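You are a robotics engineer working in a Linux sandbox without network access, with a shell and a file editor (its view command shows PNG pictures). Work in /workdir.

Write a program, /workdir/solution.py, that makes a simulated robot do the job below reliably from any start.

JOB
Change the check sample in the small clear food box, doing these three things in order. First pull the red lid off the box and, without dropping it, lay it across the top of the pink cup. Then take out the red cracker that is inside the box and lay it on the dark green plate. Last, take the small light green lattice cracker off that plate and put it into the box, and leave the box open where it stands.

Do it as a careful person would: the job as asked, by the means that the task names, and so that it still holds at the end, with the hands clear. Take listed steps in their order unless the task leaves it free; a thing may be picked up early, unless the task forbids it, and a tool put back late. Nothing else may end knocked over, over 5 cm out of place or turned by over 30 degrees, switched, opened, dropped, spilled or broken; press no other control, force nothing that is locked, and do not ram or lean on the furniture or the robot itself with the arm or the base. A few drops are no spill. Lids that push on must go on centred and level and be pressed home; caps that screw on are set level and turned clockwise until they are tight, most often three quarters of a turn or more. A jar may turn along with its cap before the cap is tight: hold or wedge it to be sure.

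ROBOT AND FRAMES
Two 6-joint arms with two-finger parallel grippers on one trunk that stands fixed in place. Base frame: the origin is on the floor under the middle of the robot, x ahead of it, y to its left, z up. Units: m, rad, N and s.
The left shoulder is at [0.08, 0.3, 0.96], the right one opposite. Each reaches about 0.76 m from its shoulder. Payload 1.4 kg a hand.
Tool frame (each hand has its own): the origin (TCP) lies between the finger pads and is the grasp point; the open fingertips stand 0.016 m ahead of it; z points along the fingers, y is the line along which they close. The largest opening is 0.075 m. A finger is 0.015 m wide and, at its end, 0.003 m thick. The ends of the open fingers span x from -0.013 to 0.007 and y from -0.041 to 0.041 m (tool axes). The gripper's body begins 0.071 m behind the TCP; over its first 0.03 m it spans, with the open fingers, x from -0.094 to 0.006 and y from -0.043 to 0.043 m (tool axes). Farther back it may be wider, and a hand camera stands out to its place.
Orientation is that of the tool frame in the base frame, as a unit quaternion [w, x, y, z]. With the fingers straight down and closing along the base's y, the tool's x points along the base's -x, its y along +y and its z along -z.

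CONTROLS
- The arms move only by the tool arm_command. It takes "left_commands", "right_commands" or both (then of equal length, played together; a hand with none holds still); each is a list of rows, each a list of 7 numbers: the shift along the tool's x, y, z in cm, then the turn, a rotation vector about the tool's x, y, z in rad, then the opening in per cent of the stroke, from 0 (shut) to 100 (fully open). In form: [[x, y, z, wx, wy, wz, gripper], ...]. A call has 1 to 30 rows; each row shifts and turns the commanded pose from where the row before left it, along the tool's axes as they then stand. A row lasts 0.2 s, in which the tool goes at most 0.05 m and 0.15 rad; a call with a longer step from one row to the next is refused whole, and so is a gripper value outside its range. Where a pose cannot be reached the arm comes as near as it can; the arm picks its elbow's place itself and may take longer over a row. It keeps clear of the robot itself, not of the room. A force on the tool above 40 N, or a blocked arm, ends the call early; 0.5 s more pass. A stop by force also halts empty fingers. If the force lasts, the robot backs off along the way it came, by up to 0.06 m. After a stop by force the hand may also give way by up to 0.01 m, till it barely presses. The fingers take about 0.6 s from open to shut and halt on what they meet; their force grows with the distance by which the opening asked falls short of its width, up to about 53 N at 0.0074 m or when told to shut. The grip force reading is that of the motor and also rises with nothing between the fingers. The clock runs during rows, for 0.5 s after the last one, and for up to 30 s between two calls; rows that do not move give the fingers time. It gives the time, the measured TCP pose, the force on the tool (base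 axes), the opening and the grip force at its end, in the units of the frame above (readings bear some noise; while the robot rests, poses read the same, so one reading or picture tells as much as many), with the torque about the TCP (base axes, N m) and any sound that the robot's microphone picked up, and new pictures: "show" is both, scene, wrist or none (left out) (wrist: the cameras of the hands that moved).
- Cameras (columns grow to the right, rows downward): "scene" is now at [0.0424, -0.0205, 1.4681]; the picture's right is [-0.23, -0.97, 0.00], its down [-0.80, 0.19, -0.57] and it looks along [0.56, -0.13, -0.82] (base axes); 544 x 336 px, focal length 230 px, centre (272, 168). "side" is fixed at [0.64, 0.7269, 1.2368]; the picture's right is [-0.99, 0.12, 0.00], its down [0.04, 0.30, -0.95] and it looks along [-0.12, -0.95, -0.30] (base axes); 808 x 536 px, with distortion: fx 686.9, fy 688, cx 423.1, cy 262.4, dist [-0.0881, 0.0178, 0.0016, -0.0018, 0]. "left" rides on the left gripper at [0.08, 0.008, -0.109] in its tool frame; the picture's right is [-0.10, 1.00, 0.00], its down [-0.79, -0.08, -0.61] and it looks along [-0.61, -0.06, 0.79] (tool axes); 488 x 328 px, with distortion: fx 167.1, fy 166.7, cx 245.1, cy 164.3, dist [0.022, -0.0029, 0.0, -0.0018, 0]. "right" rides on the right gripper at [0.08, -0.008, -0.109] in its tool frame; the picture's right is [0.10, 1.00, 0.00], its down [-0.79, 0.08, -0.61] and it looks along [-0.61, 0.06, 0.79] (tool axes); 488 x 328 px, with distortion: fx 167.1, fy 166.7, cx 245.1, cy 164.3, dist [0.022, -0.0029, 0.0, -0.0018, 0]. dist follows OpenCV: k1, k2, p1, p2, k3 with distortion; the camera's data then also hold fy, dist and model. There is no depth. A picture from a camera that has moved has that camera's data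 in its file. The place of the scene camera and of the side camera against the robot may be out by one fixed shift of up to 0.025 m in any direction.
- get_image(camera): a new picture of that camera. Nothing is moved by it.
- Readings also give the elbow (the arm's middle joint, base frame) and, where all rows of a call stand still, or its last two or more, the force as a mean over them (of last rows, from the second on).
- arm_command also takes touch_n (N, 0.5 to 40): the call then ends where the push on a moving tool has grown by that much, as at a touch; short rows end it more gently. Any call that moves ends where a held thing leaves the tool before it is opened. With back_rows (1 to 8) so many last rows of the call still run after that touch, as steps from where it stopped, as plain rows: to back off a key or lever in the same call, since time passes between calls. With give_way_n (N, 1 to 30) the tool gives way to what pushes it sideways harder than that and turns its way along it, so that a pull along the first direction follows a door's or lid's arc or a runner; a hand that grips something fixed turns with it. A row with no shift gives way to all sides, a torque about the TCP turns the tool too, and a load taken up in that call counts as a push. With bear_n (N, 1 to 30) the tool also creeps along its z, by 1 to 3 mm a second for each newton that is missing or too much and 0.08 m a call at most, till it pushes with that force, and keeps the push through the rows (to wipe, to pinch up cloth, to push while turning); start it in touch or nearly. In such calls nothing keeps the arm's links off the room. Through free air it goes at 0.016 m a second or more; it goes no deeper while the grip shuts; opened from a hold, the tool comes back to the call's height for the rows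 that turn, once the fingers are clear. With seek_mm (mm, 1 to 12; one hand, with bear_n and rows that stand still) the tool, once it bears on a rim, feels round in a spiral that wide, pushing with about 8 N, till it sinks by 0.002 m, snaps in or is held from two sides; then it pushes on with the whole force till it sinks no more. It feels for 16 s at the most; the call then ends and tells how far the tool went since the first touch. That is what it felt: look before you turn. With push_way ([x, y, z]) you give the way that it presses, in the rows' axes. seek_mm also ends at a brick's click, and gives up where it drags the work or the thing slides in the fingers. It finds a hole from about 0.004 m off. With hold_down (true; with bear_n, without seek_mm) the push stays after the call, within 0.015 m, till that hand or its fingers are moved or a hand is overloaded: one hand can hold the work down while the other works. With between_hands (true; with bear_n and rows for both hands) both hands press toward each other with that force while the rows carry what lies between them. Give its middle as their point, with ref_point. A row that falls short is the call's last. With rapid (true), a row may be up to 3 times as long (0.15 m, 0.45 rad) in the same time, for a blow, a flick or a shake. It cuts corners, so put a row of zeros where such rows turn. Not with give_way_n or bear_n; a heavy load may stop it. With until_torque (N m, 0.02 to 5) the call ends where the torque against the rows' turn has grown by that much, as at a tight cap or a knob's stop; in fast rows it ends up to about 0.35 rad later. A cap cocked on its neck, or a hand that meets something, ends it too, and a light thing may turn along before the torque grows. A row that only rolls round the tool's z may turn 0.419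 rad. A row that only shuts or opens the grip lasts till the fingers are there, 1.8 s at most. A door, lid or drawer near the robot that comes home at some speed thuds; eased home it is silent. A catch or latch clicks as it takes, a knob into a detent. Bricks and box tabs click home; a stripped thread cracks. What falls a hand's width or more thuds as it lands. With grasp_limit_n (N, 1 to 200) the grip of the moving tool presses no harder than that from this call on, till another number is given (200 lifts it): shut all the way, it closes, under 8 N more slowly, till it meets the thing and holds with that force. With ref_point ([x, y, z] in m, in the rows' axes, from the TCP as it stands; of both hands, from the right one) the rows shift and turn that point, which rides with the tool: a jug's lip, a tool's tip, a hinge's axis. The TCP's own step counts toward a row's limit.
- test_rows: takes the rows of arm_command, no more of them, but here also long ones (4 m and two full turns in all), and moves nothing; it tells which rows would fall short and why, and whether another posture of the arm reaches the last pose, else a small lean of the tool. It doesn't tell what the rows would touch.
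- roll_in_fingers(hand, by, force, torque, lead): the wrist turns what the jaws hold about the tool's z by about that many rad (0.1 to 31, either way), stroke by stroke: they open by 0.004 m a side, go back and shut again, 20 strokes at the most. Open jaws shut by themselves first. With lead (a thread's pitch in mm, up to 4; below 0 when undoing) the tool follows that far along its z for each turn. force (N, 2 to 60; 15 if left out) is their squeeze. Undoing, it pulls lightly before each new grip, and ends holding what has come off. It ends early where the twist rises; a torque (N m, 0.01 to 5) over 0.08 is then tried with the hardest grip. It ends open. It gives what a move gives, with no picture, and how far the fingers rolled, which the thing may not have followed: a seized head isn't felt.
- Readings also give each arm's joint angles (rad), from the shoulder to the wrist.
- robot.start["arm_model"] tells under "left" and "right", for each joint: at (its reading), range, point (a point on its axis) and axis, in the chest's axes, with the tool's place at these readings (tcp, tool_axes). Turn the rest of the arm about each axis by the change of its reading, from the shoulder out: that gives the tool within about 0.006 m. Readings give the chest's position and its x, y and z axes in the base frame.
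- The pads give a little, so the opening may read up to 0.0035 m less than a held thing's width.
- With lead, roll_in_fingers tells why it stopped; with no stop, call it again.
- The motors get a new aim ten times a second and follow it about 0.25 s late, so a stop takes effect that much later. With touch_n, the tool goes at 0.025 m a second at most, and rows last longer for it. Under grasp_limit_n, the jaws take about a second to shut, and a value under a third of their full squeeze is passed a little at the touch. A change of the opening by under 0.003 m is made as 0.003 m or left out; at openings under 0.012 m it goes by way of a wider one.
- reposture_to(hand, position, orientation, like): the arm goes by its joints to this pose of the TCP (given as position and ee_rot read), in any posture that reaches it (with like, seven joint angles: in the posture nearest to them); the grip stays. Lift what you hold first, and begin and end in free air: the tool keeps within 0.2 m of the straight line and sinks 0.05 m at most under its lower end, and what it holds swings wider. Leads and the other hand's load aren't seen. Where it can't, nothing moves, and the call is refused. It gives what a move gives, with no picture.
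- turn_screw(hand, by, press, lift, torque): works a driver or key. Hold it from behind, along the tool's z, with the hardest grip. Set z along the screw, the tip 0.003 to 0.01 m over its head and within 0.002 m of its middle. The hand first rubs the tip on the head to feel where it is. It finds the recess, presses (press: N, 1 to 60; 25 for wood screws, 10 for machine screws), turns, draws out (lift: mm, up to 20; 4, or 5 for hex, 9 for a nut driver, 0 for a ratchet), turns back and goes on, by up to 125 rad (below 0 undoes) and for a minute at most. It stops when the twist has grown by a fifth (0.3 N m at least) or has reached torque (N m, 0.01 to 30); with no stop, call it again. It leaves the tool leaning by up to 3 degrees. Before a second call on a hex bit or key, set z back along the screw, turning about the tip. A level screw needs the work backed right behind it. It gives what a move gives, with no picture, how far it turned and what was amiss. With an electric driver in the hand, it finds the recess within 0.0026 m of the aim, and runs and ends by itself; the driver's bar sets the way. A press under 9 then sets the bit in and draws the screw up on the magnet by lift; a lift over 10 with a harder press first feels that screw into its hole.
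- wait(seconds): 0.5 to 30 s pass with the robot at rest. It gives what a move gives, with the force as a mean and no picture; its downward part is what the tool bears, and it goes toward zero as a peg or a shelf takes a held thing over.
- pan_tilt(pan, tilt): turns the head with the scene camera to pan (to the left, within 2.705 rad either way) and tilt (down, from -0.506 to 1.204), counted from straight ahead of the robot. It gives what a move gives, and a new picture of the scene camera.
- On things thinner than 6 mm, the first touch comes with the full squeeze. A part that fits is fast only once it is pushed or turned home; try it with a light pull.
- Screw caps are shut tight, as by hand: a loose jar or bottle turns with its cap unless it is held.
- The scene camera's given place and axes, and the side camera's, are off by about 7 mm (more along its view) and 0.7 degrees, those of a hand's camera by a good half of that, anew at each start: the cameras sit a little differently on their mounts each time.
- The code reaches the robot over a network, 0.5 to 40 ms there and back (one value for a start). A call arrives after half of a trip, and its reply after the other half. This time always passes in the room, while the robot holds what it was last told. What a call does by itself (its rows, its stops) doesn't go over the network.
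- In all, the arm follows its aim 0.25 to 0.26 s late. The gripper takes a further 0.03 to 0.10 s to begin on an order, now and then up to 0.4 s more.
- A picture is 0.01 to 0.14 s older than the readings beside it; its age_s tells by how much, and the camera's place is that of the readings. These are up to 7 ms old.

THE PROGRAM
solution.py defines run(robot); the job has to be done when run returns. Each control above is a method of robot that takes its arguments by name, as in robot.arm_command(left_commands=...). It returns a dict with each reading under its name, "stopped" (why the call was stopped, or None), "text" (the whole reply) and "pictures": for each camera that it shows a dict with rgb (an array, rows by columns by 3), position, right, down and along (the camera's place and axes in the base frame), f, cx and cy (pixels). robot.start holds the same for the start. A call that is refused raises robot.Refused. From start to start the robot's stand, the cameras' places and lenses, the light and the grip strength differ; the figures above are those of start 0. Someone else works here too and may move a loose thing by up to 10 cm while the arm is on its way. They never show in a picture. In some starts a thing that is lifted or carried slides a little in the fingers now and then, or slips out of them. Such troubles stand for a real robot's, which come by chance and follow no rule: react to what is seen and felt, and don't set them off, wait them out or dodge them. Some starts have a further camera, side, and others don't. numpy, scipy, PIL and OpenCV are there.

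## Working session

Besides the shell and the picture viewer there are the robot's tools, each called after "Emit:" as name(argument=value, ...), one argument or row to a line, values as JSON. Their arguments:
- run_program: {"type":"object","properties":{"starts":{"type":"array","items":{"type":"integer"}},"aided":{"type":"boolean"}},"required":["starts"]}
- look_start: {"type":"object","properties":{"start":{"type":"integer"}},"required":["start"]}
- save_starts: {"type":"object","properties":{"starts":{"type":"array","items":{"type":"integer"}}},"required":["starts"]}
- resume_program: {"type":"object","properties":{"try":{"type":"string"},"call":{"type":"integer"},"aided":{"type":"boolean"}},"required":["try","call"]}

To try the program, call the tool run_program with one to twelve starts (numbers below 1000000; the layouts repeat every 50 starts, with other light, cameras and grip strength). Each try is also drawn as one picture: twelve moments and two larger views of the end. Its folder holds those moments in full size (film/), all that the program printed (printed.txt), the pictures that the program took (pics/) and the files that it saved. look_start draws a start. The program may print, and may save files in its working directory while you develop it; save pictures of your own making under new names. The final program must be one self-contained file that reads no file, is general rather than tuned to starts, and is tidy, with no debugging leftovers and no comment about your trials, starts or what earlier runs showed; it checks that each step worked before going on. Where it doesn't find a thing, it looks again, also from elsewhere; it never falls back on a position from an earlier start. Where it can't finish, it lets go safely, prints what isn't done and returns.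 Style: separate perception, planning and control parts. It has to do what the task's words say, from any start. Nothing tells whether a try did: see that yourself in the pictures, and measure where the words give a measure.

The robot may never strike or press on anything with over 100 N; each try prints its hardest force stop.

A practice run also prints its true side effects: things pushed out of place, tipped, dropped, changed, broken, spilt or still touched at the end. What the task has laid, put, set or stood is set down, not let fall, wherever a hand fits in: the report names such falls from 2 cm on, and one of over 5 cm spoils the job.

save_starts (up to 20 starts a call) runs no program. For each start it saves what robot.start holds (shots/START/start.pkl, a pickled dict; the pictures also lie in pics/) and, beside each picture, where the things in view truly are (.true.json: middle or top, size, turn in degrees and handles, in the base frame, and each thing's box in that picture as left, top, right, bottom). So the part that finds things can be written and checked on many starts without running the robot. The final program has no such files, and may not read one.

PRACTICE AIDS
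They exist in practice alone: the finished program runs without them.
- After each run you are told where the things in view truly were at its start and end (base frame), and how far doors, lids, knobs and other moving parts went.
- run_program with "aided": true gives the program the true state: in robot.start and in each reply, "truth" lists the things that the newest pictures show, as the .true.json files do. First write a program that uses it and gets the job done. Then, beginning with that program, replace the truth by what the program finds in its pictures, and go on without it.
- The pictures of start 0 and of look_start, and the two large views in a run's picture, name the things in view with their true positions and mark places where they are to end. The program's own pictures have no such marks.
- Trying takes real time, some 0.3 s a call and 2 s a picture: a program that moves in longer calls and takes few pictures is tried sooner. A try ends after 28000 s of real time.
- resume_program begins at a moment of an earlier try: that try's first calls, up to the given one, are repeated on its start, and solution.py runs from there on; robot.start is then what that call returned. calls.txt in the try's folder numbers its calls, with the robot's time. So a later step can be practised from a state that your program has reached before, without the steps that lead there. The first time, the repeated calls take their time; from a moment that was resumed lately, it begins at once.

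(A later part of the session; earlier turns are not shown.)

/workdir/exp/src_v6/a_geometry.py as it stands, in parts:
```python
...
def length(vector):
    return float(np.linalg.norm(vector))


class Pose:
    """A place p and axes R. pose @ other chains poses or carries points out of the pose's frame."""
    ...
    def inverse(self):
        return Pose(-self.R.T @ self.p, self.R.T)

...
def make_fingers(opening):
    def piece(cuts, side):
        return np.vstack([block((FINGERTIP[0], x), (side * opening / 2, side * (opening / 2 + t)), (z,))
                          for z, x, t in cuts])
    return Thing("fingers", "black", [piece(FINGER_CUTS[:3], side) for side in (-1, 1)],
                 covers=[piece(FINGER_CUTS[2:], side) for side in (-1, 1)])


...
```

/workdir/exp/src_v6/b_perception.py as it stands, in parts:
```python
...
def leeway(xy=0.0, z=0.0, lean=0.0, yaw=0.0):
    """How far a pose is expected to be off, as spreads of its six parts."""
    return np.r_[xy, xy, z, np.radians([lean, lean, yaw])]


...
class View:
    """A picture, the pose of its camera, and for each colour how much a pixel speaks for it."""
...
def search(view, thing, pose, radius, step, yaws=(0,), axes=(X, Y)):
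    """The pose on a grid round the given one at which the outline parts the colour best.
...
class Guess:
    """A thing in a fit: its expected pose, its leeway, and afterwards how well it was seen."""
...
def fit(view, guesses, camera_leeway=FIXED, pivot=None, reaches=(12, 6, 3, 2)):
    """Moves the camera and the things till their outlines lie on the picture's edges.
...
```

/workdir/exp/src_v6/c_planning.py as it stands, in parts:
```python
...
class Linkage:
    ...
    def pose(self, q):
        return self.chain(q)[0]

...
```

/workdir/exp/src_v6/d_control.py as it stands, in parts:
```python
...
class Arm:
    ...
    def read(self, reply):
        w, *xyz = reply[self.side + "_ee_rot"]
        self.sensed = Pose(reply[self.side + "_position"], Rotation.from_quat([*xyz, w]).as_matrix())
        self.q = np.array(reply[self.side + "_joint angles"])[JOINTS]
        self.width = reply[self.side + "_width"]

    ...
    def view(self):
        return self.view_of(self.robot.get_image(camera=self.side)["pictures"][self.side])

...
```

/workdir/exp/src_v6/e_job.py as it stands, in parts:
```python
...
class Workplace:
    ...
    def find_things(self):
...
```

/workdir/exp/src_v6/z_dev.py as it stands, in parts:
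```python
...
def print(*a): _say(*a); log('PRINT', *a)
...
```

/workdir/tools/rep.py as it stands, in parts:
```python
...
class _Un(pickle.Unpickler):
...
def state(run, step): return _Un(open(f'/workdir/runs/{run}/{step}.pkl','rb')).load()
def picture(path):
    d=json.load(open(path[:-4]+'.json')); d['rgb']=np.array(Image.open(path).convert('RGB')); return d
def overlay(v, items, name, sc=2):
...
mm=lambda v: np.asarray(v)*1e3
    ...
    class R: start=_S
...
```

```bash
cd /workdir && cat src/e_job.py
```

```text
# ----------------------------------------------------------------------------------------- job

LID_GRIP = (0.011, 0.02)         # openings at which the jaws hold the lid's rim,
BOX_GRIP = (0.068, 0.0747)       # the bottom of the box,
CRACKER_GRIP = (0.018, 0.036)    # and a cracker
CRACKER_FORCE = 5
HOVER = 0.09

HELD_STILL = leeway(xy=0.002, z=0.002, lean=0.4, yaw=1)    # leeways of the lid in the left hand
SLID = leeway(xy=0.005, z=0.002, lean=2, yaw=1)
CARRIED = leeway(xy=0.01, z=0.01, lean=4, yaw=4)


def attempt(step, tries, recover=None):
    """Does a step; where it goes wrong, recovers and does it again."""
    for count in range(1, tries + 1):
        try:
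            if recover and count > 1:
                recover()
            return step()
        except Trouble as trouble:
            if count == tries:
                raise
            print(f"Trying again: {trouble}.")


class Workplace:
    """The two arms and the room, tied to one another by the cameras."""

    def __init__(self, robot):
        self.robot = robot
        self.left, self.right = Arm(robot, "left"), Arm(robot, "right")
        self.room = Room()

    def look(self, arm, lid_leeway=None, doubt=None):
        """Updates the room, and a hand's place in it, from that hand's camera."""
        view = arm.view()
        arm.correct(self.room.update(view, arm.doubt() if doubt is None else doubt, arm.pose.p, lid_leeway))
        if self.room.seen:
            arm.last_look = arm.q
        return view

    def head_views(self):
        """Views from the head: as it stood at first, then turned to either side, then raised."""
        pan, tilt = self.robot.start["head pan, tilt"]
        for turn, nod in ((0, 0), (0.3, 0), (-0.3, 0), (0, -0.25)):
            yield View(self.robot.pan_tilt(pan=pan + turn, tilt=tilt + nod)["pictures"]["scene"])

    def look_round(self):
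        """Updates the room from one view of the head after the other."""
        for view in self.head_views():
            self.room.update(view, leeway(xy=0.02, z=0.02, lean=1, yaw=1), view.pose.p)
            yield view

    def make_sure_of(self, thing):
        """Turns to the head's camera for a thing that the last picture did not show."""
        require(thing in self.room.seen or any(thing in self.room.seen for _ in self.look_round()),
                f"the {thing.name} is not in sight")

    def find_things(self):
        room, right = self.room, self.right
        views = chain([View(self.robot.start["pictures"]["scene"])], self.head_views())
        require(any(survey(view, room.lid, room.cup, room.plate) for view in views),
                "the box, the cup and the plate were not all found")
        right.move(right.pose.shifted([-0.02, 0, 0.06]))
        right.swing(plan_lookout(right, room.lid.pose.p), CAMERA_UP_POSTURE)
        self.look(right, doubt=leeway(xy=0.03, z=0.02, lean=3, yaw=3))
        share = -0.6 * right.shift    # of the disagreement, most lies with the head's camera
        room.shift_all(share)
        right.correct(np.r_[share, 0, 0, 0])


class LidWork:
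    """Pulls the lid off the box, stands the box back, and lays the lid on the cup."""

    def __init__(self, work):
        self.work, self.room, self.left, self.right = work, work.room, work.left, work.right
        self.home = None     # where the box stood
        self.grip = None     # the left hand against the lid, while it holds it
        self.clasp = None    # the right hand against the box, while it holds it

    def move_lid(self):
        attempt(self.work.find_things, 2)
        attempt(self.open_box, 5, self.regroup)
        attempt(self.set_box_back, 2)
        self.lay_lid(attempt(self.bring_lid_to_cup, 4, self.bring_lid_back))

    # Looking

    def take_left_bearings(self, doubt, things, radius):
        view = self.left.view()
        step = self.room.take_bearings(view, doubt, self.left.pose.p, things, radius)
        if step is not None:
            self.left.correct(step)
        return view

    def sight_left_fingers(self, radius):
        left = self.left
        shift = find_other_fingers(self.work.look(self.right), left.pose, left.width, radius)
        if shift is not None:
            left.correct(np.r_[shift, 0, 0, 0])

    def watch_lid(self, lid_leeway):
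        """Checks that the left hand still has the lid, and sees how it sits in the fingers."""
        lid = self.room.lid
        require(self.left.holds(LID_GRIP), "the lid has slipped from the left hand")
        lid.pose = self.left.pose @ self.grip.inverse()
        self.work.look(self.right, lid_leeway)
        self.grip = lid.pose.inverse() @ self.left.pose

    # Opening

    def open_box(self):
        if not self.grip:
            self.pinch_lid()
        if not self.clasp:
            self.lift_box()
            self.clasp_box()
        self.pull_lid()
        self.peel_lid()

    def approach_lid(self):
        """Brings the open left hand before the edge of the lid; returns its heading and dip."""
        left, right, room, lid = self.left, self.right, self.room, self.room.lid
        stand = lid.pose
        if not self.clasp:
            right.settle(plan_lookout(right, stand.p), 0.01)
        left.jaws = 0.045
        left.swing(pinch_pose(stand.shifted(-0.03 * X), -70, 2, 0.07, 0.10), LEVEL_POSTURE)
        self.work.look(right)
        self.work.make_sure_of(lid)
        require(length(lid.pose.p - stand.p) < 0.015, "the box has been moved")
        heading, dip = plan_pinch(left, lid.pose, plan_clasp(right, self.home or lid.pose, HANDOVER_HEIGHT))
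        self.take_left_bearings(left.doubt(), [lid, room.cup, room.plate], 0.042)
        for gap, height in ((0.04, 0.015), (0.02, 0)):
            left.settle(pinch_pose(lid.pose, heading, dip, gap, height), 0.003)
            self.sight_left_fingers(0.018)
            require(lid in room.seen and length(lid.pose.p - stand.p) < 0.015, "the box has been moved")
            self.take_left_bearings(leeway(xy=0.0005, z=0.008, lean=0.1, yaw=0.1), [lid], 0)
            self.sight_left_fingers(0.006)
        return heading, dip

    def pinch_lid(self):
        """Slides the left jaws over the lid's edge till the box is seen to yield, and shuts them."""
        left, room, lid = self.left, self.room, self.room.lid
        heading, dip = self.approach_lid()
        stand = lid.pose
        left.settle(pinch_pose(lid.pose, heading, dip, 0.012))
        for push in (0.001, 0.004, 0.007):
            before = lid.pose
            left.settle(pinch_pose(lid.pose, heading, dip, -push), speed=0.3)
            self.work.look(self.right)
            require(length(lid.pose.p - stand.p) < 0.02, "the box has been moved")
            if (before.inverse() @ lid.pose).p[1] < -0.0007:
                break
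        self.home = self.home or stand
        left.set_jaws(0)
        require(left.holds(LID_GRIP), "the left hand has missed the lid's edge")
        self.grip = lid.pose.inverse() @ left.pose
        room.landmarks.remove(lid)

    def lift_box(self):
        """Lifts the shut box by its lid to where the right hand can get at its bottom."""
        left, room, lid = self.left, self.room, self.room.lid
        handover = plan_clasp(self.right, self.home, HANDOVER_HEIGHT)
        left.move(left.pose.shifted(0.015 * UP), 0.5)
        for _ in range(2):
            left.settle(handover @ self.grip, 0.003, 0.5)
            self.watch_lid(CARRIED)
        require(lid in room.seen and lid.pose.p[2] > room.table + 0.02, "the box has not come up")

    def clasp_box(self):
        right, lid = self.right, self.room.lid
        for back, height in ((0.06, 0.05), (0.032, 0), (0.018, 0)):
            right.settle(clasp_pose(lid.pose, back, height), 0.003 if back > 0.02 else 0.001)
            self.watch_lid(HELD_STILL)
        for _ in range(3):
            right.settle(clasp_pose(lid.pose), speed=0.3)
            self.watch_lid(HELD_STILL)
            if (lid.pose.inverse() @ right.pose @ FINGERTIP)[0] > CLASP_SPOT[0] - 0.002:
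                break
        right.set_jaws(0)
        require(right.holds(BOX_GRIP), "the right hand has missed the box")
        self.clasp = lid.pose.inverse() @ right.pose
        self.watch_lid(HELD_STILL)
        self.clasp = lid.pose.inverse() @ right.pose

    def pull_lid(self):
        """Both hands pull, harder step by step, till the lid's seal lets go."""
        left, right = self.left, self.right
        way = self.room.lid.pose.R @ [0.05, 0.2, 1]
        pulls = {left: (way, np.array([0, 0, 0.012])), right: (-way, np.array([0, -0.025, 0.01]))}
        rest = {arm: (arm.aim(), arm.links.yielding(arm.q, *pull)) for arm, pull in pulls.items()}
        apart = left.pose.p - right.pose.p
        for force in range(4, 37, 2):
            reply = drive({arm: aim + force * lead for arm, (aim, lead) in rest.items()}, 0.3)
            held = left.holds(LID_GRIP) and right.holds(BOX_GRIP)
            if "pop" in reply["text"] or not held or (left.pose.p - right.pose.p - apart) @ way > 0.015:
                break
        drive({arm: aim for arm, (aim, _) in rest.items()}, 0.5)
        require(left.holds(LID_GRIP) and right.holds(BOX_GRIP), "a hand has slipped off in the pull")

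    def peel_lid(self):
        """Rolls the box away under the lid till its far rim is out, slides the lid aside and rolls back."""
        left, right, lid = self.left, self.right, self.room.lid
        box = right.pose @ self.clasp.inverse()
        hand, held = left.pose.shifted(0.008 * UP), right.pose.shifted(0.008 * UP)
        for roll in (12.5, 16, 19, 22):
            require(right.holds(BOX_GRIP), "the box has slipped from the right hand")
            goals = {left: hand.shifted(box.R @ [0, 0.002, 0.002]),
                     right: held.turned(about(box.R[:, 0], roll), hand @ FINGERTIP)}
            for _ in range(2):
                drive({arm: arm.aim_for(goal) for arm, goal in goals.items()}, 0.4)
            for _ in range(2):
                left.move(hand.shifted(box.R @ [0, 0.016, 0.002]), 0.4)
            right.move(held, 0.5)
            self.watch_lid(SLID)
            if (self.clasp @ right.pose.inverse() @ lid.pose).p[1] > 0.009:
                return
        raise Trouble("the lid does not come free")

    # Putting down

    def lower_box(self, lid_offset):
        """Takes the clasped box down at its home till the fingers touch the table; returns its stand."""
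        left, right = self.left, self.right
        stand = plan_clasp(right, self.home, 0) @ Pose([0.004, 0, 0])
        for height in (0.018, 0.002):
            goals = {right: stand.shifted(height * UP) @ self.clasp}
            if left.holds(LID_GRIP):
                goals[left] = stand.shifted(max(height, 0.007) * UP) @ lid_offset @ self.grip
            for _ in range(2):
                drive({arm: arm.aim_for(goal) for arm, goal in goals.items()}, 0.4)
            if left in goals:
                self.watch_lid(SLID)
        box = right.pose @ self.clasp.inverse()
        return upright(np.r_[box.p[:2], (right.pose @ FINGERTIP_HEEL)[2]], box.yaw)

    def draw_off(self, stand):
        """Draws the open right hand back. Returns whether the box, which tends to stick in it, stayed."""
        right, held = self.right, self.right.pose
        for back in (0.028, 0.042, 0.056):
            right.move(held.shifted(stand.R @ [-back, 0, 0]), 0.3)
            right.set_jaws(0.069)
            free = right.width < 0.0705
            right.set_jaws(STROKE)
            if free:
                right.move(held.shifted(stand.R @ [-0.06, 0, 0.06]), 0.5)
                return True
        return False

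    def stand_box(self, lid_offsets):
        """Stands the clasped box at its home. The lid holds it back while the right hand lets go."""
        left, right, room = self.left, self.right, self.room
        for offset in lid_offsets:
            stand = self.lower_box(offset)
            right.set_jaws(STROKE)
            for _ in range(2 * left.holds(LID_GRIP)):
                left.settle(stand @ offset @ self.grip, 0.001, 0.4)
                self.watch_lid(SLID)
            if self.draw_off(stand):
                self.clasp = None
                room.box.pose = upright(np.r_[(stand @ [-0.006, 0, 0])[:2], room.table], stand.yaw)
                return
            right.set_jaws(0)
        raise Trouble("the box sticks in the right hand")

    def set_box_back(self):
        left, box = self.left, self.room.box
        if self.clasp:
            self.stand_box([lid_as_hook(0.005, 0.014), lid_as_hook(0.008, 0.012), lid_as_hook(0.008, 0.017)])
        left.move(left.pose.shifted(box.pose.R @ [0, 0.003, 0.025]), 0.4)
        left.move(left.pose.shifted(box.pose.R @ [0.02, 0.015, 0.03]), 0.5)
        self.right.move(clasp_pose(box.pose, 0.054, 0.14, 34))

    def bring_lid_to_cup(self):
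        """Carries the lid beside the cup and then over it, where only the left camera still sees the cup."""
        left, room, cup = self.left, self.room, self.room.cup
        place = cup.pose.p
        self.right.move(at_fingertips(place + [-0.2, -0.02, 0.17], tool_axes(-12, 28, 180)))
        self.watch_lid(CARRIED)
        self.work.make_sure_of(cup)
        require(length(cup.pose.p - place) < 0.03, "the cup has been moved")
        place, over = cup.pose.p, lid_on_cup(cup.pose, plan_lid_yaw(left, self.grip, room), 0.038)
        left.settle(over.shifted([-0.02, 0.09, 0]) @ self.grip, 0.006, 0.6)
        self.watch_lid(CARRIED)
        require(length(cup.pose.p - place) < 0.012, "the cup has been moved")
        left.settle(over @ self.grip, 0.003, 0.6)
        self.watch_lid(CARRIED)
        require(length(cup.pose.p - place) < 0.012 and not seen_elsewhere(left.view(), cup),
                "the cup has been moved")
        return over.yaw

    def bring_lid_back(self):
        self.watch_lid(CARRIED)
        self.left.settle(self.room.box.pose.shifted([0, 0.03, 0.08]) @ self.grip, 0.006, 0.6)

    def lay_lid(self, yaw):
        left, room, lid = self.left, self.room, self.room.lid
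        resting = lid_on_cup(room.cup.pose, yaw)
        room.landmarks.remove(room.cup)
        left.settle(resting.shifted(0.016 * UP) @ self.grip, 0.002, 0.5)
        self.watch_lid(CARRIED)
        left.settle(resting.shifted(0.005 * UP) @ self.grip, 0.0015, 0.4)
        for _ in range(3):
            left.move(resting.shifted(-0.004 * UP) @ self.grip, 0.3)
            self.watch_lid(CARRIED)
            if lid.pose.p[2] < resting.p[2] + 0.005:
                break
        self.leave_lid(0.034)
        left.move(pinch_pose(room.box.pose, -66, 2, 0.12, 0.11))
        self.work.look(self.right, CARRIED)
        require(lid in room.seen and lid.pose.lean < 8 and length(lid.pose.p - resting.p) < 0.02,
                "the lid does not lie on the cup")
        lid.pose = upright(np.r_[lid.pose.p[:2], resting.p[2]], lid.pose.yaw)
        room.landmarks += [lid, room.box]

    def leave_lid(self, opening):
        left = self.left
        left.set_jaws(opening)
        self.grip = None
        left.move(left.pose.shifted(self.room.lid.pose.R @ [0, 0.03, 0]), 0.4)
        left.move(left.pose.shifted([-0.02, 0.06, 0.05]))

    # When something has gone wrong

    def regroup(self):
        """Gets ready to open the box anew. A right hand that still has the box keeps it."""
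        left, right, room, lid = self.left, self.right, self.room, self.room.lid
        if not (self.clasp and right.holds(BOX_GRIP)):
            self.put_down()
        elif not left.holds(LID_GRIP):
            self.leave_lid(0.045)
            right.settle(plan_clasp(right, self.home, HANDOVER_HEIGHT) @ self.clasp, 0.003, 0.5)
            lid.pose = right.pose @ self.clasp.inverse()
            room.landmarks = [lid, room.plate, room.cup]

    def put_down(self):
        """Stands the box on the table with the lid on it, and takes both hands away."""
        left, right, room, lid = self.left, self.right, self.room, self.room.lid
        if self.clasp and right.holds(BOX_GRIP):
            self.stand_box([Pose()] * 2)
        elif right.pose.p[2] < room.table + 0.1:
            right.set_jaws(STROKE)
            right.move(right.pose.shifted(lid.pose.R @ [-0.04, 0, 0.02]), 0.5)
        self.clasp = None
        right.move(plan_lookout(right, (self.home or lid.pose).p))
        if self.grip and left.holds(LID_GRIP):
            stand = room.box.pose or self.home
            left.settle(stand.shifted((lid.pose.p[2] - stand.p[2]) * UP) @ self.grip, 0.005, 0.5)
            left.settle(stand.shifted(0.002 * UP) @ self.grip, 0.003, 0.5)
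            lid.pose = stand
        if left.pose.p[2] < room.table + 0.12:
            self.leave_lid(0.045)
        lid.pose = upright(np.r_[lid.pose.p[:2], room.table], lid.pose.yaw)
        room.landmarks, self.grip = [lid, room.plate, room.cup], None
        self.work.look(right)

    def let_go(self):
        if self.home and self.room.box not in self.room.landmarks:
            self.put_down()


class CrackerWork:
    """Exchanges the two crackers, each with the hand that gets at it best."""

    def __init__(self, work):
        self.work, self.room = work, work.room
        self.hand = None     # the arm that is at work
        self.places = {}     # where each cracker was last seen or let go
        self.spot = None     # the place on the plate that is meant for the red one

    def take_out_red(self):
        self.get_ready()
        self.move_cracker("red")

    def put_in_green(self):
        self.move_cracker("green")

    def check_all(self):
        """Looks the result over, mends what has come out of place, and takes the hand away."""
        room = self.room
        self.travel(plan_overview(self.hand, room))
        for colour in ("red", "green"):
            if not self.has_arrived(colour):
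                self.move_cracker(colour)
        self.stand_by()
        self.work.make_sure_of(room.lid)
        require(length((room.lid.pose.p - room.cup.pose.p)[:2]) < 0.03, "the lid is not where it was laid")

    # Looking

    def notice(self, view, colour, within=0.3):
        """Notes where the view shows the cracker, if that is not too far from its last place."""
        last = self.places[colour]
        places = [place for place in find_crackers(view, colour, self.room.floor_under)
                  if length(place - last) < within and self.room.near_work(place)]
        if places:
            self.places[colour] = min(places, key=lambda place: length(place - last))
        return bool(places)

    def views(self):
        """Views of the table: from where the hand is, from over the plate and the box, from the head."""
        hand, room = self.hand, self.room
        yield self.work.look(hand)
        for place in sorted((room.box_middle, room.plate_middle), key=lambda p: length(p - hand.pose.p)):
            pose, _ = rate_reach(hand, place, room)
            if pose:
                self.travel(drawn_back(pose, 0.13))
                yield self.work.look(hand)
        self.travel(plan_overview(hand, room))
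        yield self.work.look(hand)
        hand.move(plan_standby(hand, room))
        yield from self.work.look_round()

    def find(self, colour):
        require(any(self.notice(view, colour) for view in self.views()),
                f"the {colour} cracker is nowhere to be seen")
        return self.places[colour]

    def has_arrived(self, colour):
        place = self.find(colour)
        return self.room.on_plate(place, 0.02) if colour == "red" else self.room.in_box(place)

    def goal(self, colour):
        if colour == "green":
            return self.room.box_middle
        self.spot = plan_spot_on_plate(self.room, self.places["green"], self.spot)
        return self.spot

    # Moving

    def get_ready(self):
        room, right = self.room, self.work.right
        self.places = {"red": room.box_middle, "green": room.plate_middle}
        right.move(right.pose.shifted([-0.02, -0.03, 0.03]))
        for arm in (self.work.left, right):
            arm.jaws = CRACKER_OPENING
            arm.swing(plan_standby(arm, room), down_posture(arm))
            arm.forget()

    def choose_hand(self, places):
        """Goes on with the hand that gets at all the places best; the other one stands by."""
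        def merit(arm):
            return min(rate_reach(arm, place, self.room)[1] for place in places) + 0.06 * (arm is self.hand)

        hand = max((self.work.right, self.work.left), key=merit)
        if hand is not self.hand:
            self.stand_by()
            self.hand = hand
            hand.move(plan_overview(hand, self.room))
            self.work.look(hand)

    def stand_by(self):
        if self.hand:
            self.travel(plan_overview(self.hand, self.room))
            self.hand.move(plan_standby(self.hand, self.room))

    def travel(self, goal):
        """Moves the hand across the table, higher up where the lid or the box is in the way."""
        hand, room = self.hand, self.room
        points = hand_points(hand.width)
        way = [Pose(place, goal.R) @ points for place in np.linspace(hand.pose.p, goal.p, 12)[1:-1]]
        if min(gap_to(thing, np.vstack(way)) for thing in (room.lid, room.box)) < 0.008:
            hand.move(hand.pose.shifted(0.05 * UP))
            hand.move(goal.shifted(0.05 * UP))
        hand.settle(goal, 0.004, 0.7)

    def hover_over(self, place, locate):
        """Brings the hand over a place, located anew till it keeps still; returns the pose down there."""
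        hand = self.hand
        for _ in range(5):
            self.travel(drawn_back(plan_reach(hand, place, self.room), HOVER))
            aimed, poised, place = place, hand.q, locate()
            if length(place - aimed) < 0.01:
                pose = plan_reach(hand, place, self.room)
                if length(hand.q - poised) > 0.01:      # it had to look from elsewhere
                    self.travel(drawn_back(pose, HOVER))
                    self.work.look(hand)
                return pose
        raise Trouble("the hand finds no steady aim")

    def pick(self, colour):
        hand = self.hand
        pose = self.hover_over(self.places[colour], lambda: self.find(colour))
        for back in (0.07, 0.02):
            place = self.places[colour]
            hand.settle(drawn_back(pose, back), 0.002, 0.6)
            if self.notice(self.work.look(hand), colour, 0.04):
                require(length(self.places[colour] - place) < 0.015, f"the {colour} cracker has moved")
                pose = pose.shifted(self.places[colour] - place)
        hand.settle(pose, 0.002, 0.4)
        hand.set_jaws(0, CRACKER_FORCE)
        require(hand.holds(CRACKER_GRIP), f"the fingers have missed the {colour} cracker")
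        hand.move(drawn_back(hand.pose, HOVER), 0.5)

    def lay(self, colour):
        hand = self.hand

        def look_ahead():
            require(hand.holds(CRACKER_GRIP), f"the {colour} cracker has slipped from the fingers")
            view = self.work.look(hand)
            if colour == "red":
                self.notice(view, "green", 0.11)
            return self.goal(colour)

        pose = self.hover_over(self.goal(colour), look_ahead)
        place = self.goal(colour)
        hand.settle(drawn_back(pose, 0.07), 0.002, 0.6)
        require(length(look_ahead() - place) < 0.02, f"the place for the {colour} cracker has moved")
        self.set_down(pose)
        self.places[colour] = place

    def set_down(self, pose):
        hand = self.hand
        hand.settle(drawn_back(pose, 0.015), 0.003, 0.5)
        hand.settle(pose, 0.002, 0.3)
        hand.set_jaws(CRACKER_OPENING)
        hand.move(drawn_back(hand.pose, HOVER), 0.5)

    def rise(self):
        hand = self.hand
        if not hand.holds(CRACKER_GRIP):
            hand.set_jaws(CRACKER_OPENING)
        height = hand.pose.p[2] - self.room.table
        hand.move(drawn_back(hand.pose, max(0, 0.11 - height)), 0.5)

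    def move_cracker(self, colour):
        def step():
            if not (self.hand and self.hand.holds(CRACKER_GRIP)):
                self.choose_hand([self.places[colour], self.goal(colour)])
                self.pick(colour)
            self.lay(colour)
            require(self.has_arrived(colour), f"the {colour} cracker is not in its place")

        attempt(step, 6, self.rise)

    def let_go(self):
        """Lays a cracker that is still held on the plate, and takes the hand away."""
        if self.hand:
            self.rise()
            if self.hand.holds(CRACKER_GRIP):
                pose = plan_reach(self.hand, self.goal("red"), self.room)
                self.travel(drawn_back(pose, HOVER))
                self.set_down(pose)
            self.stand_by()


def run(robot):
    work = Workplace(robot)
    lid, crackers = LidWork(work), CrackerWork(work)
    steps = {"laying the lid on the cup": lid.move_lid,
             "laying the red cracker on the plate": crackers.take_out_red,
             "putting the green cracker into the box": crackers.put_in_green,
             "checking the result": crackers.check_all}
    undone = list(steps)
    try:
        for name, step in steps.items():
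            step()
            undone.remove(name)
        print("The lid lies on the cup, the red cracker on the plate, the green one in the open box.")
    except (Trouble, robot.Refused) as trouble:
        print(f"Giving up: {trouble}. Not done: {', '.join(undone)}.")
        try:
            attempt(lid.let_go, 2)
            attempt(crackers.let_go, 2)
        except (Trouble, robot.Refused) as trouble:
            print(f"The hands may not be clear: {trouble}.")
```

```bash
cd /workdir && cat src/c_planning.py src/z_dev.py; ls runs | tail -40
```

```text
# ------------------------------------------------------------------------------------ planning

JOINTS = [0, 1, 3, 4, 5, 6]                      # the readings that belong to real joints
STIFFNESS = np.array([80, 80, 80, 10, 10, 10])   # N m per rad
STICTION = np.array([4.5, 10, 6.5, 11, 9, 8]) * 1e-3   # rad that a joint trails its command
LEAST_ELBOW_BEND = 0.55                          # a straighter arm cannot be steered or feel forces


class Linkage:
    """The kinematics of one arm, as its motors read them."""

    def __init__(self, model, chest):
        self.chest = chest
        self.rest = np.array(model["at"])[JOINTS]
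        self.low, self.high = np.array(model["range"])[JOINTS].T
        self.low[2] = LEAST_ELBOW_BEND
        self.points = np.array(model["point"])[JOINTS]
        axes = np.array(model["axis"])[JOINTS]
        self.axes = axes / np.linalg.norm(axes, axis=1, keepdims=True)
        self.tool = Pose(model["tcp"], Rotation.from_matrix(np.array(model["tool_axes"]).T).as_matrix())

    def chain(self, q):
        """The tool's pose and its Jacobian."""
        link, axes, points = self.chest, [], []
        for axis, point, turn in zip(self.axes, self.points, rotation(self.axes * (q - self.rest)[:, None])):
            axes.append(link.R @ axis)
            points.append(link @ point)
            link = link @ Pose(point - turn @ point, turn)
        tool = link @ self.tool
        return tool, np.vstack([np.cross(axes, tool.p - points).T, np.transpose(axes)])

    def pose(self, q):
        return self.chain(q)[0]

    def within(self, q, margin):
        return np.clip(q, self.low + margin, self.high - margin)

    def solve(self, goal, near, margin=0.03):
        """The joint angles that come nearest to the goal, and by how much they miss it."""
        weights = np.array([1, 1, 1, 0.05, 0.05, 0.05])
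        result = least_squares(lambda q: weights * goal.step_to(self.pose(q)),
                               self.within(near, margin + 1e-3),
                               lambda q: weights[:, None] * self.chain(q)[1],
                               bounds=(self.low + margin, self.high - margin), max_nfev=40)
        return result.x, length(result.fun)

    def freedom(self, goal, near):
        """How far the joints stay from their ends at the goal; below zero if it is out of reach."""
        q, miss = self.solve(goal, near, 0.0)
        return min((q - self.low).min(), (self.high - q).min()) - 50 * miss

    def yielding(self, q, force, point):
        """How far the commanded angles must lead for the tool to exert a force at a point of it."""
        tool, jacobian = self.chain(q)
        return jacobian.T @ np.r_[force, np.cross(tool.R @ point, force)] / STIFFNESS


LEVEL_POSTURE = np.array([0, 1.1, 1.6, -1.2, 0.4, 1.5])       # left hand level, jaws one above the other
CAMERA_UP_POSTURE = np.array([1, 0.9, 1.5, 0.6, 2.4, -1.7])   # right hand rolled, its camera on top
HANDOVER_HEIGHT = 0.032
NEAREST_CLASP = 0.415                        # with the box any nearer, the right wrist meets the trunk
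CLASP_SPOT = np.array([-0.040, 0, 0.004])    # fingertips on the box, just past its bevelled corners
CRACKER_OPENING = 0.043


def at_fingertips(place, axes):
    return Pose(np.asarray(place) - axes @ FINGERTIP, axes)


def drawn_back(pose, distance):
    return pose.shifted(-distance * pose.R[:, 2])


def pinch_pose(box, heading, dip, gap=0.0, height=0.0):
    """The left hand at the long edge of the lid, its fingertips a gap away from the box's wall."""
    return box @ at_fingertips([-0.03, 0.041 + gap, LID_MIDDLE + height], tool_axes(heading, dip, -90))


def clasp_pose(box, back=0.0, height=0.0, dip=42):
    """The right hand at the near end of the box, with its jaws on either side of the bottom."""
    return box @ at_fingertips(CLASP_SPOT + [-back, 0, height], tool_axes(0, dip, 180))


def plan_lookout(right, place):
    """A pose from which the right hand, camera on top, overlooks a box at that place."""
    poses = [clasp_pose(upright(place - 0.03 * Y, yaw), 0.055, 0.125, 34) for yaw in range(0, -44, -4)]
    return max(poses, key=lambda pose: min(0.1, right.freedom(pose, CAMERA_UP_POSTURE)))


def plan_clasp(right, home, height):
    """The pose of the box nearest to home, at that height, in which the right hand can hold it."""
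    options = [(x, yaw) for x in (0, -0.02, -0.04, -0.07, -0.1) for yaw in range(0, -42, -2)]
    for x, yaw in sorted(options, key=lambda o: -300 * o[0] + abs(o[1])):
        place = np.maximum(home.p + [x, 0, height], [NEAREST_CLASP + 0.3 * height, -np.inf, 0])
        box = upright(place, home.yaw + yaw)
        if right.freedom(clasp_pose(box), CAMERA_UP_POSTURE) > (0.1 if height else 0.04):
            return box
    raise Trouble("the right hand cannot reach the box")


def plan_pinch(left, box, handover):
    """Heading and dip at the lid: as square and level as the left wrist allows, then and at the handover."""
    def bend(heading):
        q, _ = left.solve(pinch_pose(handover, heading, 0), LEVEL_POSTURE)
        return q[4] if q[3] < 0 else 0
    heading = max(range(-78, -57, 4), key=lambda heading: min(0.22, bend(heading)))
    dips = {dip: min(0, left.freedom(pinch_pose(box, heading, dip), LEVEL_POSTURE)) for dip in (2, 4, 6)}
    return heading, max(dips, key=dips.get)


def gap_to(thing, points):
    """How far the points stay from the block that bounds a thing; below zero inside it."""
    corners, local = np.vstack(thing.parts), thing.pose.inverse() @ points
    return np.maximum(corners.min(0) - local, local - corners.max(0)).max(1).min()


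def gap_to_walls(box, points):
    """How far the points that are inside the open box stay from its flaring walls."""
    x, y, z = abs(box.pose.inverse() @ points).T
    gaps = np.minimum.reduce([0.035 - y, 0.07 - x, (0.083 - x - y) / np.sqrt(2)]) + 0.004 * z / BOX_HEIGHT
    return gaps[z < BOX_HEIGHT + 0.002].min()


def lid_as_hook(reach, height):
    """The lid askew and just over the open box, with its near flap hanging down before the box's end."""
    return Pose([-reach, 0.011, height]) @ Pose().turned(about(Y, -7), np.array([-0.07, 0, 0.05]))


def lid_on_cup(cup, yaw, height=0.0):
    return upright(cup.p + (CUP_HEIGHT - LID_CEILING + height) * UP, yaw)


def plan_lid_yaw(left, grip, room):
    """The turn of the lid on the cup that the left arm reaches well, with its hand clear of the box."""
    def merit(yaw):
        hand = lid_on_cup(room.cup.pose, yaw) @ grip
        freedom = min(left.freedom(hand.shifted(height * UP), LEVEL_POSTURE) for height in (0, 0.03))
        gap = gap_to(room.box, hand @ hand_points(0.034))
        return min(freedom, 0.12) + 10 * min(gap, 0.015) - 2e-4 * abs(yaw)
    return max(range(-30, 61, 5), key=merit)


def down_posture(arm):
    return np.array([0.5 * arm.inward, 0.9, 1.2, 0.9, np.pi / 2 - 0.17 * arm.inward, -0.5 * arm.inward])


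def plan_standby(arm, room):
    return at_fingertips([0.36, -0.32 * arm.inward, room.table + 0.2], tool_axes(20 * arm.inward, 80))


def plan_overview(arm, room):
    """The hand high over the box or the plate, whichever is on its side, looking toward the other."""
    near = min(room.box.pose.p, room.plate.pose.p, key=lambda place: place[1] * arm.inward)
    return at_fingertips(near + [-0.03, -0.02 * arm.inward, 0.16], tool_axes(55 * arm.inward, 70))


def rate_reach(arm, place, room):
    """The best pose of a hand with its fingertips round a place on some floor, and its merit."""
    inside, hand = room.in_box(place), hand_points(CRACKER_OPENING)
    heading = 90 * arm.inward + room.box.pose.yaw if inside else 75 * arm.inward
    turns = (0, -10, -20, 10) if inside else (0, -20, 20, -40, -60)
    leans, asides = (0, 7, -7, 14, -14), (0, 0.004, -0.004)
    options = []
    for turn, dip, lean, aside in product(turns, range(86, 49, -4), leans, asides):
        toward = heading + turn * arm.inward
        axes = about(about(UP, heading) @ X, -lean * arm.inward) @ tool_axes(toward, dip)
        pose = Pose(place + 0.003 * UP + about(UP, toward) @ X * aside - 0.014 * axes[:, 2], axes)
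        points = pose @ hand
        gap = min(gap_to_walls(room.box, points) if inside else gap_to(room.box, points),
                  gap_to(room.lid, points) - 0.005, gap_to(room.cup, points) - 0.005)
        cost = 0.003 * abs(lean) + 0.0005 * abs(turn) + 0.002 * abs(dip - 70) + 12 * abs(aside)
        options.append((pose, 25 * min(gap, 0.007) - cost))
    best = (None, -np.inf)
    for pose, merit in sorted(options, key=itemgetter(1), reverse=True):
        if merit < max(best[1], -0.3):
            break
        freedom = arm.freedom(pose, down_posture(arm))
        if freedom > -0.02:
            best = max(best, (pose, merit + 0.5 * min(0, freedom - 0.2)), key=itemgetter(1))
    return best


def plan_reach(arm, place, room):
    pose, _ = rate_reach(arm, place, room)
    require(pose is not None, f"the {arm.side} hand cannot get at the place")
    return pose


def plan_spot_on_plate(room, taken, chosen):
    """A place on the plate, away from what lies there and from the cup; best the one chosen before."""
    def merit(spot):
        again = chosen is not None and length((spot - chosen)[:2]) < 0.01
        return (min(length((spot - taken)[:2]), 0.045) + 0.3 * min(length(spot - room.cup.pose.p), 0.2)
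                - 0.05 * length(spot - room.box.pose.p) + 0.01 * again)

    spot = max(room.plate.pose.p + np.vstack([ring(0.025, 0, 12), ring(0.045, 0, 12)]), key=merit)
    return np.r_[spot[:2], room.floor_under(spot)]


# ---- development harness (not part of the final program)
import pickle, os, functools
np.set_printoptions(precision=1, suppress=True, linewidth=200)
_say = print
def log(*a):
    with open('log.txt', 'a') as f: _say(*a, file=f)
def print(*a): _say(*a); log('PRINT', *a)
class Spy:
    def __init__(s, robot): s.r = robot; s.n = 0; s.truth = {}; s.start = robot.start; s.Refused = robot.Refused; s.t = 0; s.note(robot.start)
    def note(s, r):
        for t in r.get('truth') or []:
            n = t['name']
            if n == 'cracker': n = 'red' if max(t['size']) > 0.0295 else 'green'
            s.truth[n] = t
        s.t = r.get('time_s', s.t)
        if r.get('stopped'): log('   stopped =', r['stopped'])
        for l in r['text'].split('\n'):
            if any(k in l for k in ('reach', 'stopped', 'heard')): log(f'   ![{s.n}]', l[:170])
    def __getattr__(s, k):
        def f(**kw):
            r = getattr(s.r, k)(**kw); s.n += 1; s.note(r); return r
        return f
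SPY = None
def mm(v): return np.asarray(v) * 1e3
def tru(*names):
    return ' '.join(f"{n}*{np.round(mm(t['centre'])).astype(int)} y{t['yaw']:.0f} t{t['tilt']}" for n in names for t in [SPY.truth.get(n)] if t)
def wrap(cls, name, after):
    f = getattr(cls, name)
    @functools.wraps(f)
    def g(self, *a, **k):
        n = SPY.n; r = f(self, *a, **k); after(self, r, n, *a, **k); return r
    setattr(cls, name, g)
def overlay(v, items, name, sc=2):
    im = cv2.resize(v.rgb[..., ::-1].astype(np.uint8), None, fx=sc, fy=sc, interpolation=cv2.INTER_CUBIC)
    for th, pose in items:
        if pose is None: continue
        pts, px, n = outline(v, v.pose, th, pose)
        if not len(px): continue
        for p, k in zip(px, find_edges(v, th.colour, px, n, 2)):
            if abs(p).max() < 2000: cv2.circle(im, tuple(int(x) for x in (p + .5) * sc), 1, (255, 255, 0) if abs(k) < 1.2 else (255, 0, 255), -1)
    cv2.imwrite(name, im)
def _look(j, r, n, arm, *a, **k):
    R = j.room
    overlay(r, [(t, t.pose) for t in (R.lid, R.cup, R.plate, R.box)] + [(make_fingers(h.width), h.pose) for h in (j.left, j.right)], f'o{SPY.n:03d}.jpg')
    L = R.lid.pose; head = f"[{SPY.n}] look {arm.side[0]} err {mm(arm.shift)} {np.degrees(rotation_vector(arm.twist))} seen {''.join(sorted(t.name.split()[1][0] for t in R.seen))}"
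    if R.box in R.landmarks: log(head, f"box {mm(R.box.pose.p)} y{R.box.pose.yaw:.1f} plate {mm(R.plate.pose.p[:2])} tip {mm(arm.pose @ [0,0,0.014])} {tru('food box')}")
    else: log(head, f"lid {mm(L @ [0,0,LID_MIDDLE])} y{L.yaw:.1f} t{L.lean:.1f} tip {mm(L.inverse() @ arm.pose @ FINGERTIP)} cup {mm(R.cup.pose.p[:2])} {tru('lid')}")
def _settle(arm, r, n, goal, *a, **k):
    m = goal.step_to(arm.pose); log(f"[{SPY.n}] settle {arm.side[0]} n{SPY.n-n} miss {mm(m[:3])} {np.degrees(m[3:])} q {np.round(arm.q,2).tolist()}")
def _jaws(arm, r, n, *a, **k): log(f"[{SPY.n}] jaws {arm.side[0]} {arm.width}")
def _sight(j, r, n, *a, **k): log('      sight', 'tip', mm(j.room.lid.pose.inverse() @ j.left.pose @ FINGERTIP))
def _spot(j, r, n, view, c, *a): log('      spot', c, r, mm(j.places[c]), tru(c))
wrap(Workplace, 'look', _look); wrap(LidWork, 'take_left_bearings', lambda j, r, n, *a, **k: _look(j, r, n, j.left)); wrap(Arm, 'settle', _settle); wrap(Arm, 'set_jaws', _jaws); wrap(LidWork, 'sight_left_fingers', _sight); wrap(CrackerWork, 'notice', _spot)
_se = seen_elsewhere
def seen_elsewhere(view, thing):
    pose, score = search(view, thing, thing.pose, 0.112, 0.008); log('      elsewhere', mm(pose.p - thing.pose.p), round(score, 2), 'near', round(search(view, thing, thing.pose, 0.024, 0.008)[1], 2))
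    return _se(view, thing)
_drive = drive
def drive(aims, speed=1.0):
    r = _drive(aims, speed)
    if len(aims) == 2 and speed == 0.3:
        a, b = aims; log('      pull', mm(b.sensed.p - a.sensed.p), mm([length(h.command.p - h.sensed.p) for h in aims]))
    return r
class _Pk(pickle.Pickler):
    def persistent_id(s, o):
        if isinstance(o, Spy): return 'spy'
        if isinstance(o, type) and o.__name__ in globals() and globals()[o.__name__] is o and o.__module__ == Arm.__module__: return o.__name__
class _Un(pickle.Unpickler):
    def persistent_load(s, k): return SPY if k == 'spy' else globals()[k]
class Until(BaseException): pass
STEPS = [(Workplace, 'find_things')] + [(LidWork, n) for n in 'pinch_lid lift_box clasp_box pull_lid peel_lid set_box_back bring_lid_to_cup lay_lid regroup put_down let_go'.split()] + [(CrackerWork, n) for n in 'take_out_red put_in_green check_all let_go'.split()]
ALL = {}
for _c in (Workplace, LidWork, CrackerWork): wrap(_c, '__init__', lambda j, r, n, *a: ALL.__setitem__(type(j).__name__, j))
BEFORE, SKIP = {}, []
def _step(cls, name):
    f = getattr(cls, name)
    def g(self, *a, **k):
        if SKIP:
            if name != SKIP[0]: return
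            SKIP.clear()
        if name == UNTIL: raise Until
        log(f'== {name} call {SPY.n} t {SPY.t}')
        if not os.path.exists(name + '.pkl'): _Pk(open(name + '.pkl', 'wb')).dump((ALL, SPY.n))
        if name in BEFORE: BEFORE.pop(name)(self)
        r = f(self, *a, **k)
        if SPY.truth and PEEK:
            SPY.get_image(camera='scene'); log('   ', tru('lid', 'food box', 'red', 'green', 'plastic cup', 'side plate'))
        return r
    setattr(cls, name, g)
for _c, _n in STEPS: _step(_c, _n)
_run = run
def run(robot):
    global SPY
    SPY = Spy(robot)
    if RESUME:
        saved, SPY.n = _Un(open(f'/workdir/runs/{RESUME[0]}/{RESUME[1]}.pkl', 'rb')).load()
        ALL.update(saved); SKIP.append(RESUME[1])
        for c in (Workplace, LidWork, CrackerWork):
            c.__new__ = staticmethod(lambda cls, *a: saved[cls.__name__]); c.__init__ = lambda *a: None
        SPY.start = dict(robot.start); SPY.start.setdefault('head pan, tilt', [-0.227, 0.965])
    try: _run(SPY)
    except Until: pass
    log('end call', SPY.n, 't', SPY.t)
058_start5
059_start225
059_start226
059_start227
059_start228
059_start229
059_start230
059_start231
059_start232
059_start233
059_start234
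059_start235
059_start236
060_start37
060_start38
060_start39
060_start40
060_start41
060_start42
061_start43
061_start44
061_start45
061_start46
061_start47
061_start48
062_start312
062_start313
062_start314
062_start315
062_start316
062_start317
062_start318
062_start319
062_start320
062_start321
062_start322
062_start349
063_start318
063_start319
063_start321
```

```bash
cd /workdir && ls shots; ls runs/062_start319; cat runs/062_start319/printed.txt | head -20; head -5 runs/062_start319/calls.txt
```

```text
0
1
10
11
12
13
14
15
16
17
18
19
2
20
21
22
23
24
25
26
27
28
29
3
30
31
32
33
34
35
36
37
38
39
4
40
41
42
43
44
45
46
47
48
49
5
50
51
52
53
54
55
56
57
58
59
6
7
8
9
calls.txt
film
film.png
pics
printed.txt
solution.py
Trying again: the fingers have missed the red cracker.
Trying again: the fingers have missed the red cracker.
Trying again: the fingers have missed the red cracker.
Trying again: the fingers have missed the red cracker.
Trying again: the fingers have missed the red cracker.
Giving up: the fingers have missed the red cracker. Not done: laying the red cracker on the plate, putting the green cracker into the box, checking the result.
1 1.6 s arm_command
2 8.2 s arm_command
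3 10.5 s arm_command
4 10.5 s get_image
5 11.9 s arm_command
```

```bash
cd /workdir && cat > tools/mount2.py <<'EOF'
exec(open('/workdir/tools/rep.py').read())
from multiprocessing import Pool
old=find_own_fingers
if len(sys.argv)>1: exec(open(sys.argv[1]).read())
def load(s,side):
    if isinstance(s,int):
        S=pickle.load(open(f'/workdir/shots/{s}/start.pkl','rb'))
        w,*xyz=S[side+'_ee_rot']; sensed=Pose(S[side+'_position'],Rotation.from_quat([*xyz,w]).as_matrix())
        v=View(S['pictures'][side]); width=S[side+'_width']
    else:
        A,_=state(s,'find_things'); arm=getattr(A['Workplace'],side); sensed=arm.sensed; width=arm.width
        v=View(picture(f'/workdir/runs/{s}/pics/000_{side}.png'))
    v.pose=sensed.inverse() @ v.pose
    return v,width
def job(a):
    s,side=a
    v,w=load(s,side); o=old(v,w)
    v,w=load(s,side); t=time.time(); n=find_own_fingers(v,w); t=time.time()-t
    overlay(v,[(make_fingers(w),Pose(n[0]))],f'/tmp/mt_{s}_{side}.jpg',2)
    return o,n,t,v.pose.R
if __name__=='__main__':
    runs=[os.path.basename(os.path.dirname(p)) for p in sorted(glob.glob('/workdir/runs/06[0-3]*/find_things.pkl'))]
    runs=[r for r in runs if int(r.split('start')[1])>59]
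    jobs=[(s,side) for s in list(range(60))+runs for side in ('left','right')]
    with Pool(2) as p: R=p.map(job,jobs)
    for side in ('left','right'):
        for k,name in enumerate(('old','new')):
            S=np.array([r[k][0] for j,r in zip(jobs,R) if j[1]==side]); U=np.array([r[k][1] for j,r in zip(jobs,R) if j[1]==side])
            print(side,name,len(S),'mean',mm(S[U>.8].mean(0)),'sd',mm(S[U>.8].std(0)),'support',np.round(np.percentile(U,[0,5,10,25,50,75])*100))
    print('time',np.mean([r[2] for r in R]))
    for j,r in zip(jobs,R):
        if length(r[0][0]-r[1][0])>0.0015 or r[1][1]<0.6: print(j,mm(r[0][0]),round(r[0][1],2),'->',mm(r[1][0]),round(r[1][1],2))
EOF
cat > exp/f1.py <<'EOF'
def find_own_fingers(view, opening):
    fingers = make_fingers(opening)
    fingers.pose = Pose()
    guesses = []
    for depth in (0, -0.005, 0.005, -0.01, 0.01):
        start, _ = search(view, fingers, Pose(depth * view.pose.R[:, 2]), 0.012, 0.0015, axes=view.pose.R.T[:2])
        guesses.append(Guess(fingers, leeway(xy=0.006, z=0.006), start))
        fit(view, guesses[-1:], reaches=(4, 3, 2))
    best = max(guesses, key=lambda guess: guess.support)
    return best.pose.p, best.support
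EOF
time python3 tools/mount2.py exp/f1.py
```

```text
left old 63 mean [ 0.1 -0.4  0.7] sd [3.4 2.6 3.8] support [47. 93. 93. 95. 96. 97.]
left new 63 mean [ 0.2 -0.4  0.5] sd [3.5 2.6 4. ] support [93. 93. 94. 95. 96. 97.]
right old 63 mean [-0.1  0.2  0.2] sd [3.9 2.6 3.6] support [46. 62. 65. 72. 77. 83.]
right new 63 mean [ 0.2  0.  -0.4] sd [4.  2.6 4.4] support [62. 63. 66. 72. 77. 85.]
time 0.061118718177553204
(28, 'right') [ 1.  -4.8 -1.4] 0.46 -> [  7.3  -1.8 -13.3] 0.94
('063_start319', 'left') [ 1.7 -3.2 -1.3] 0.47 -> [  6.7   0.1 -10.2] 0.94
real	0m9.242s
user	0m16.495s
sys	0m1.093s
```

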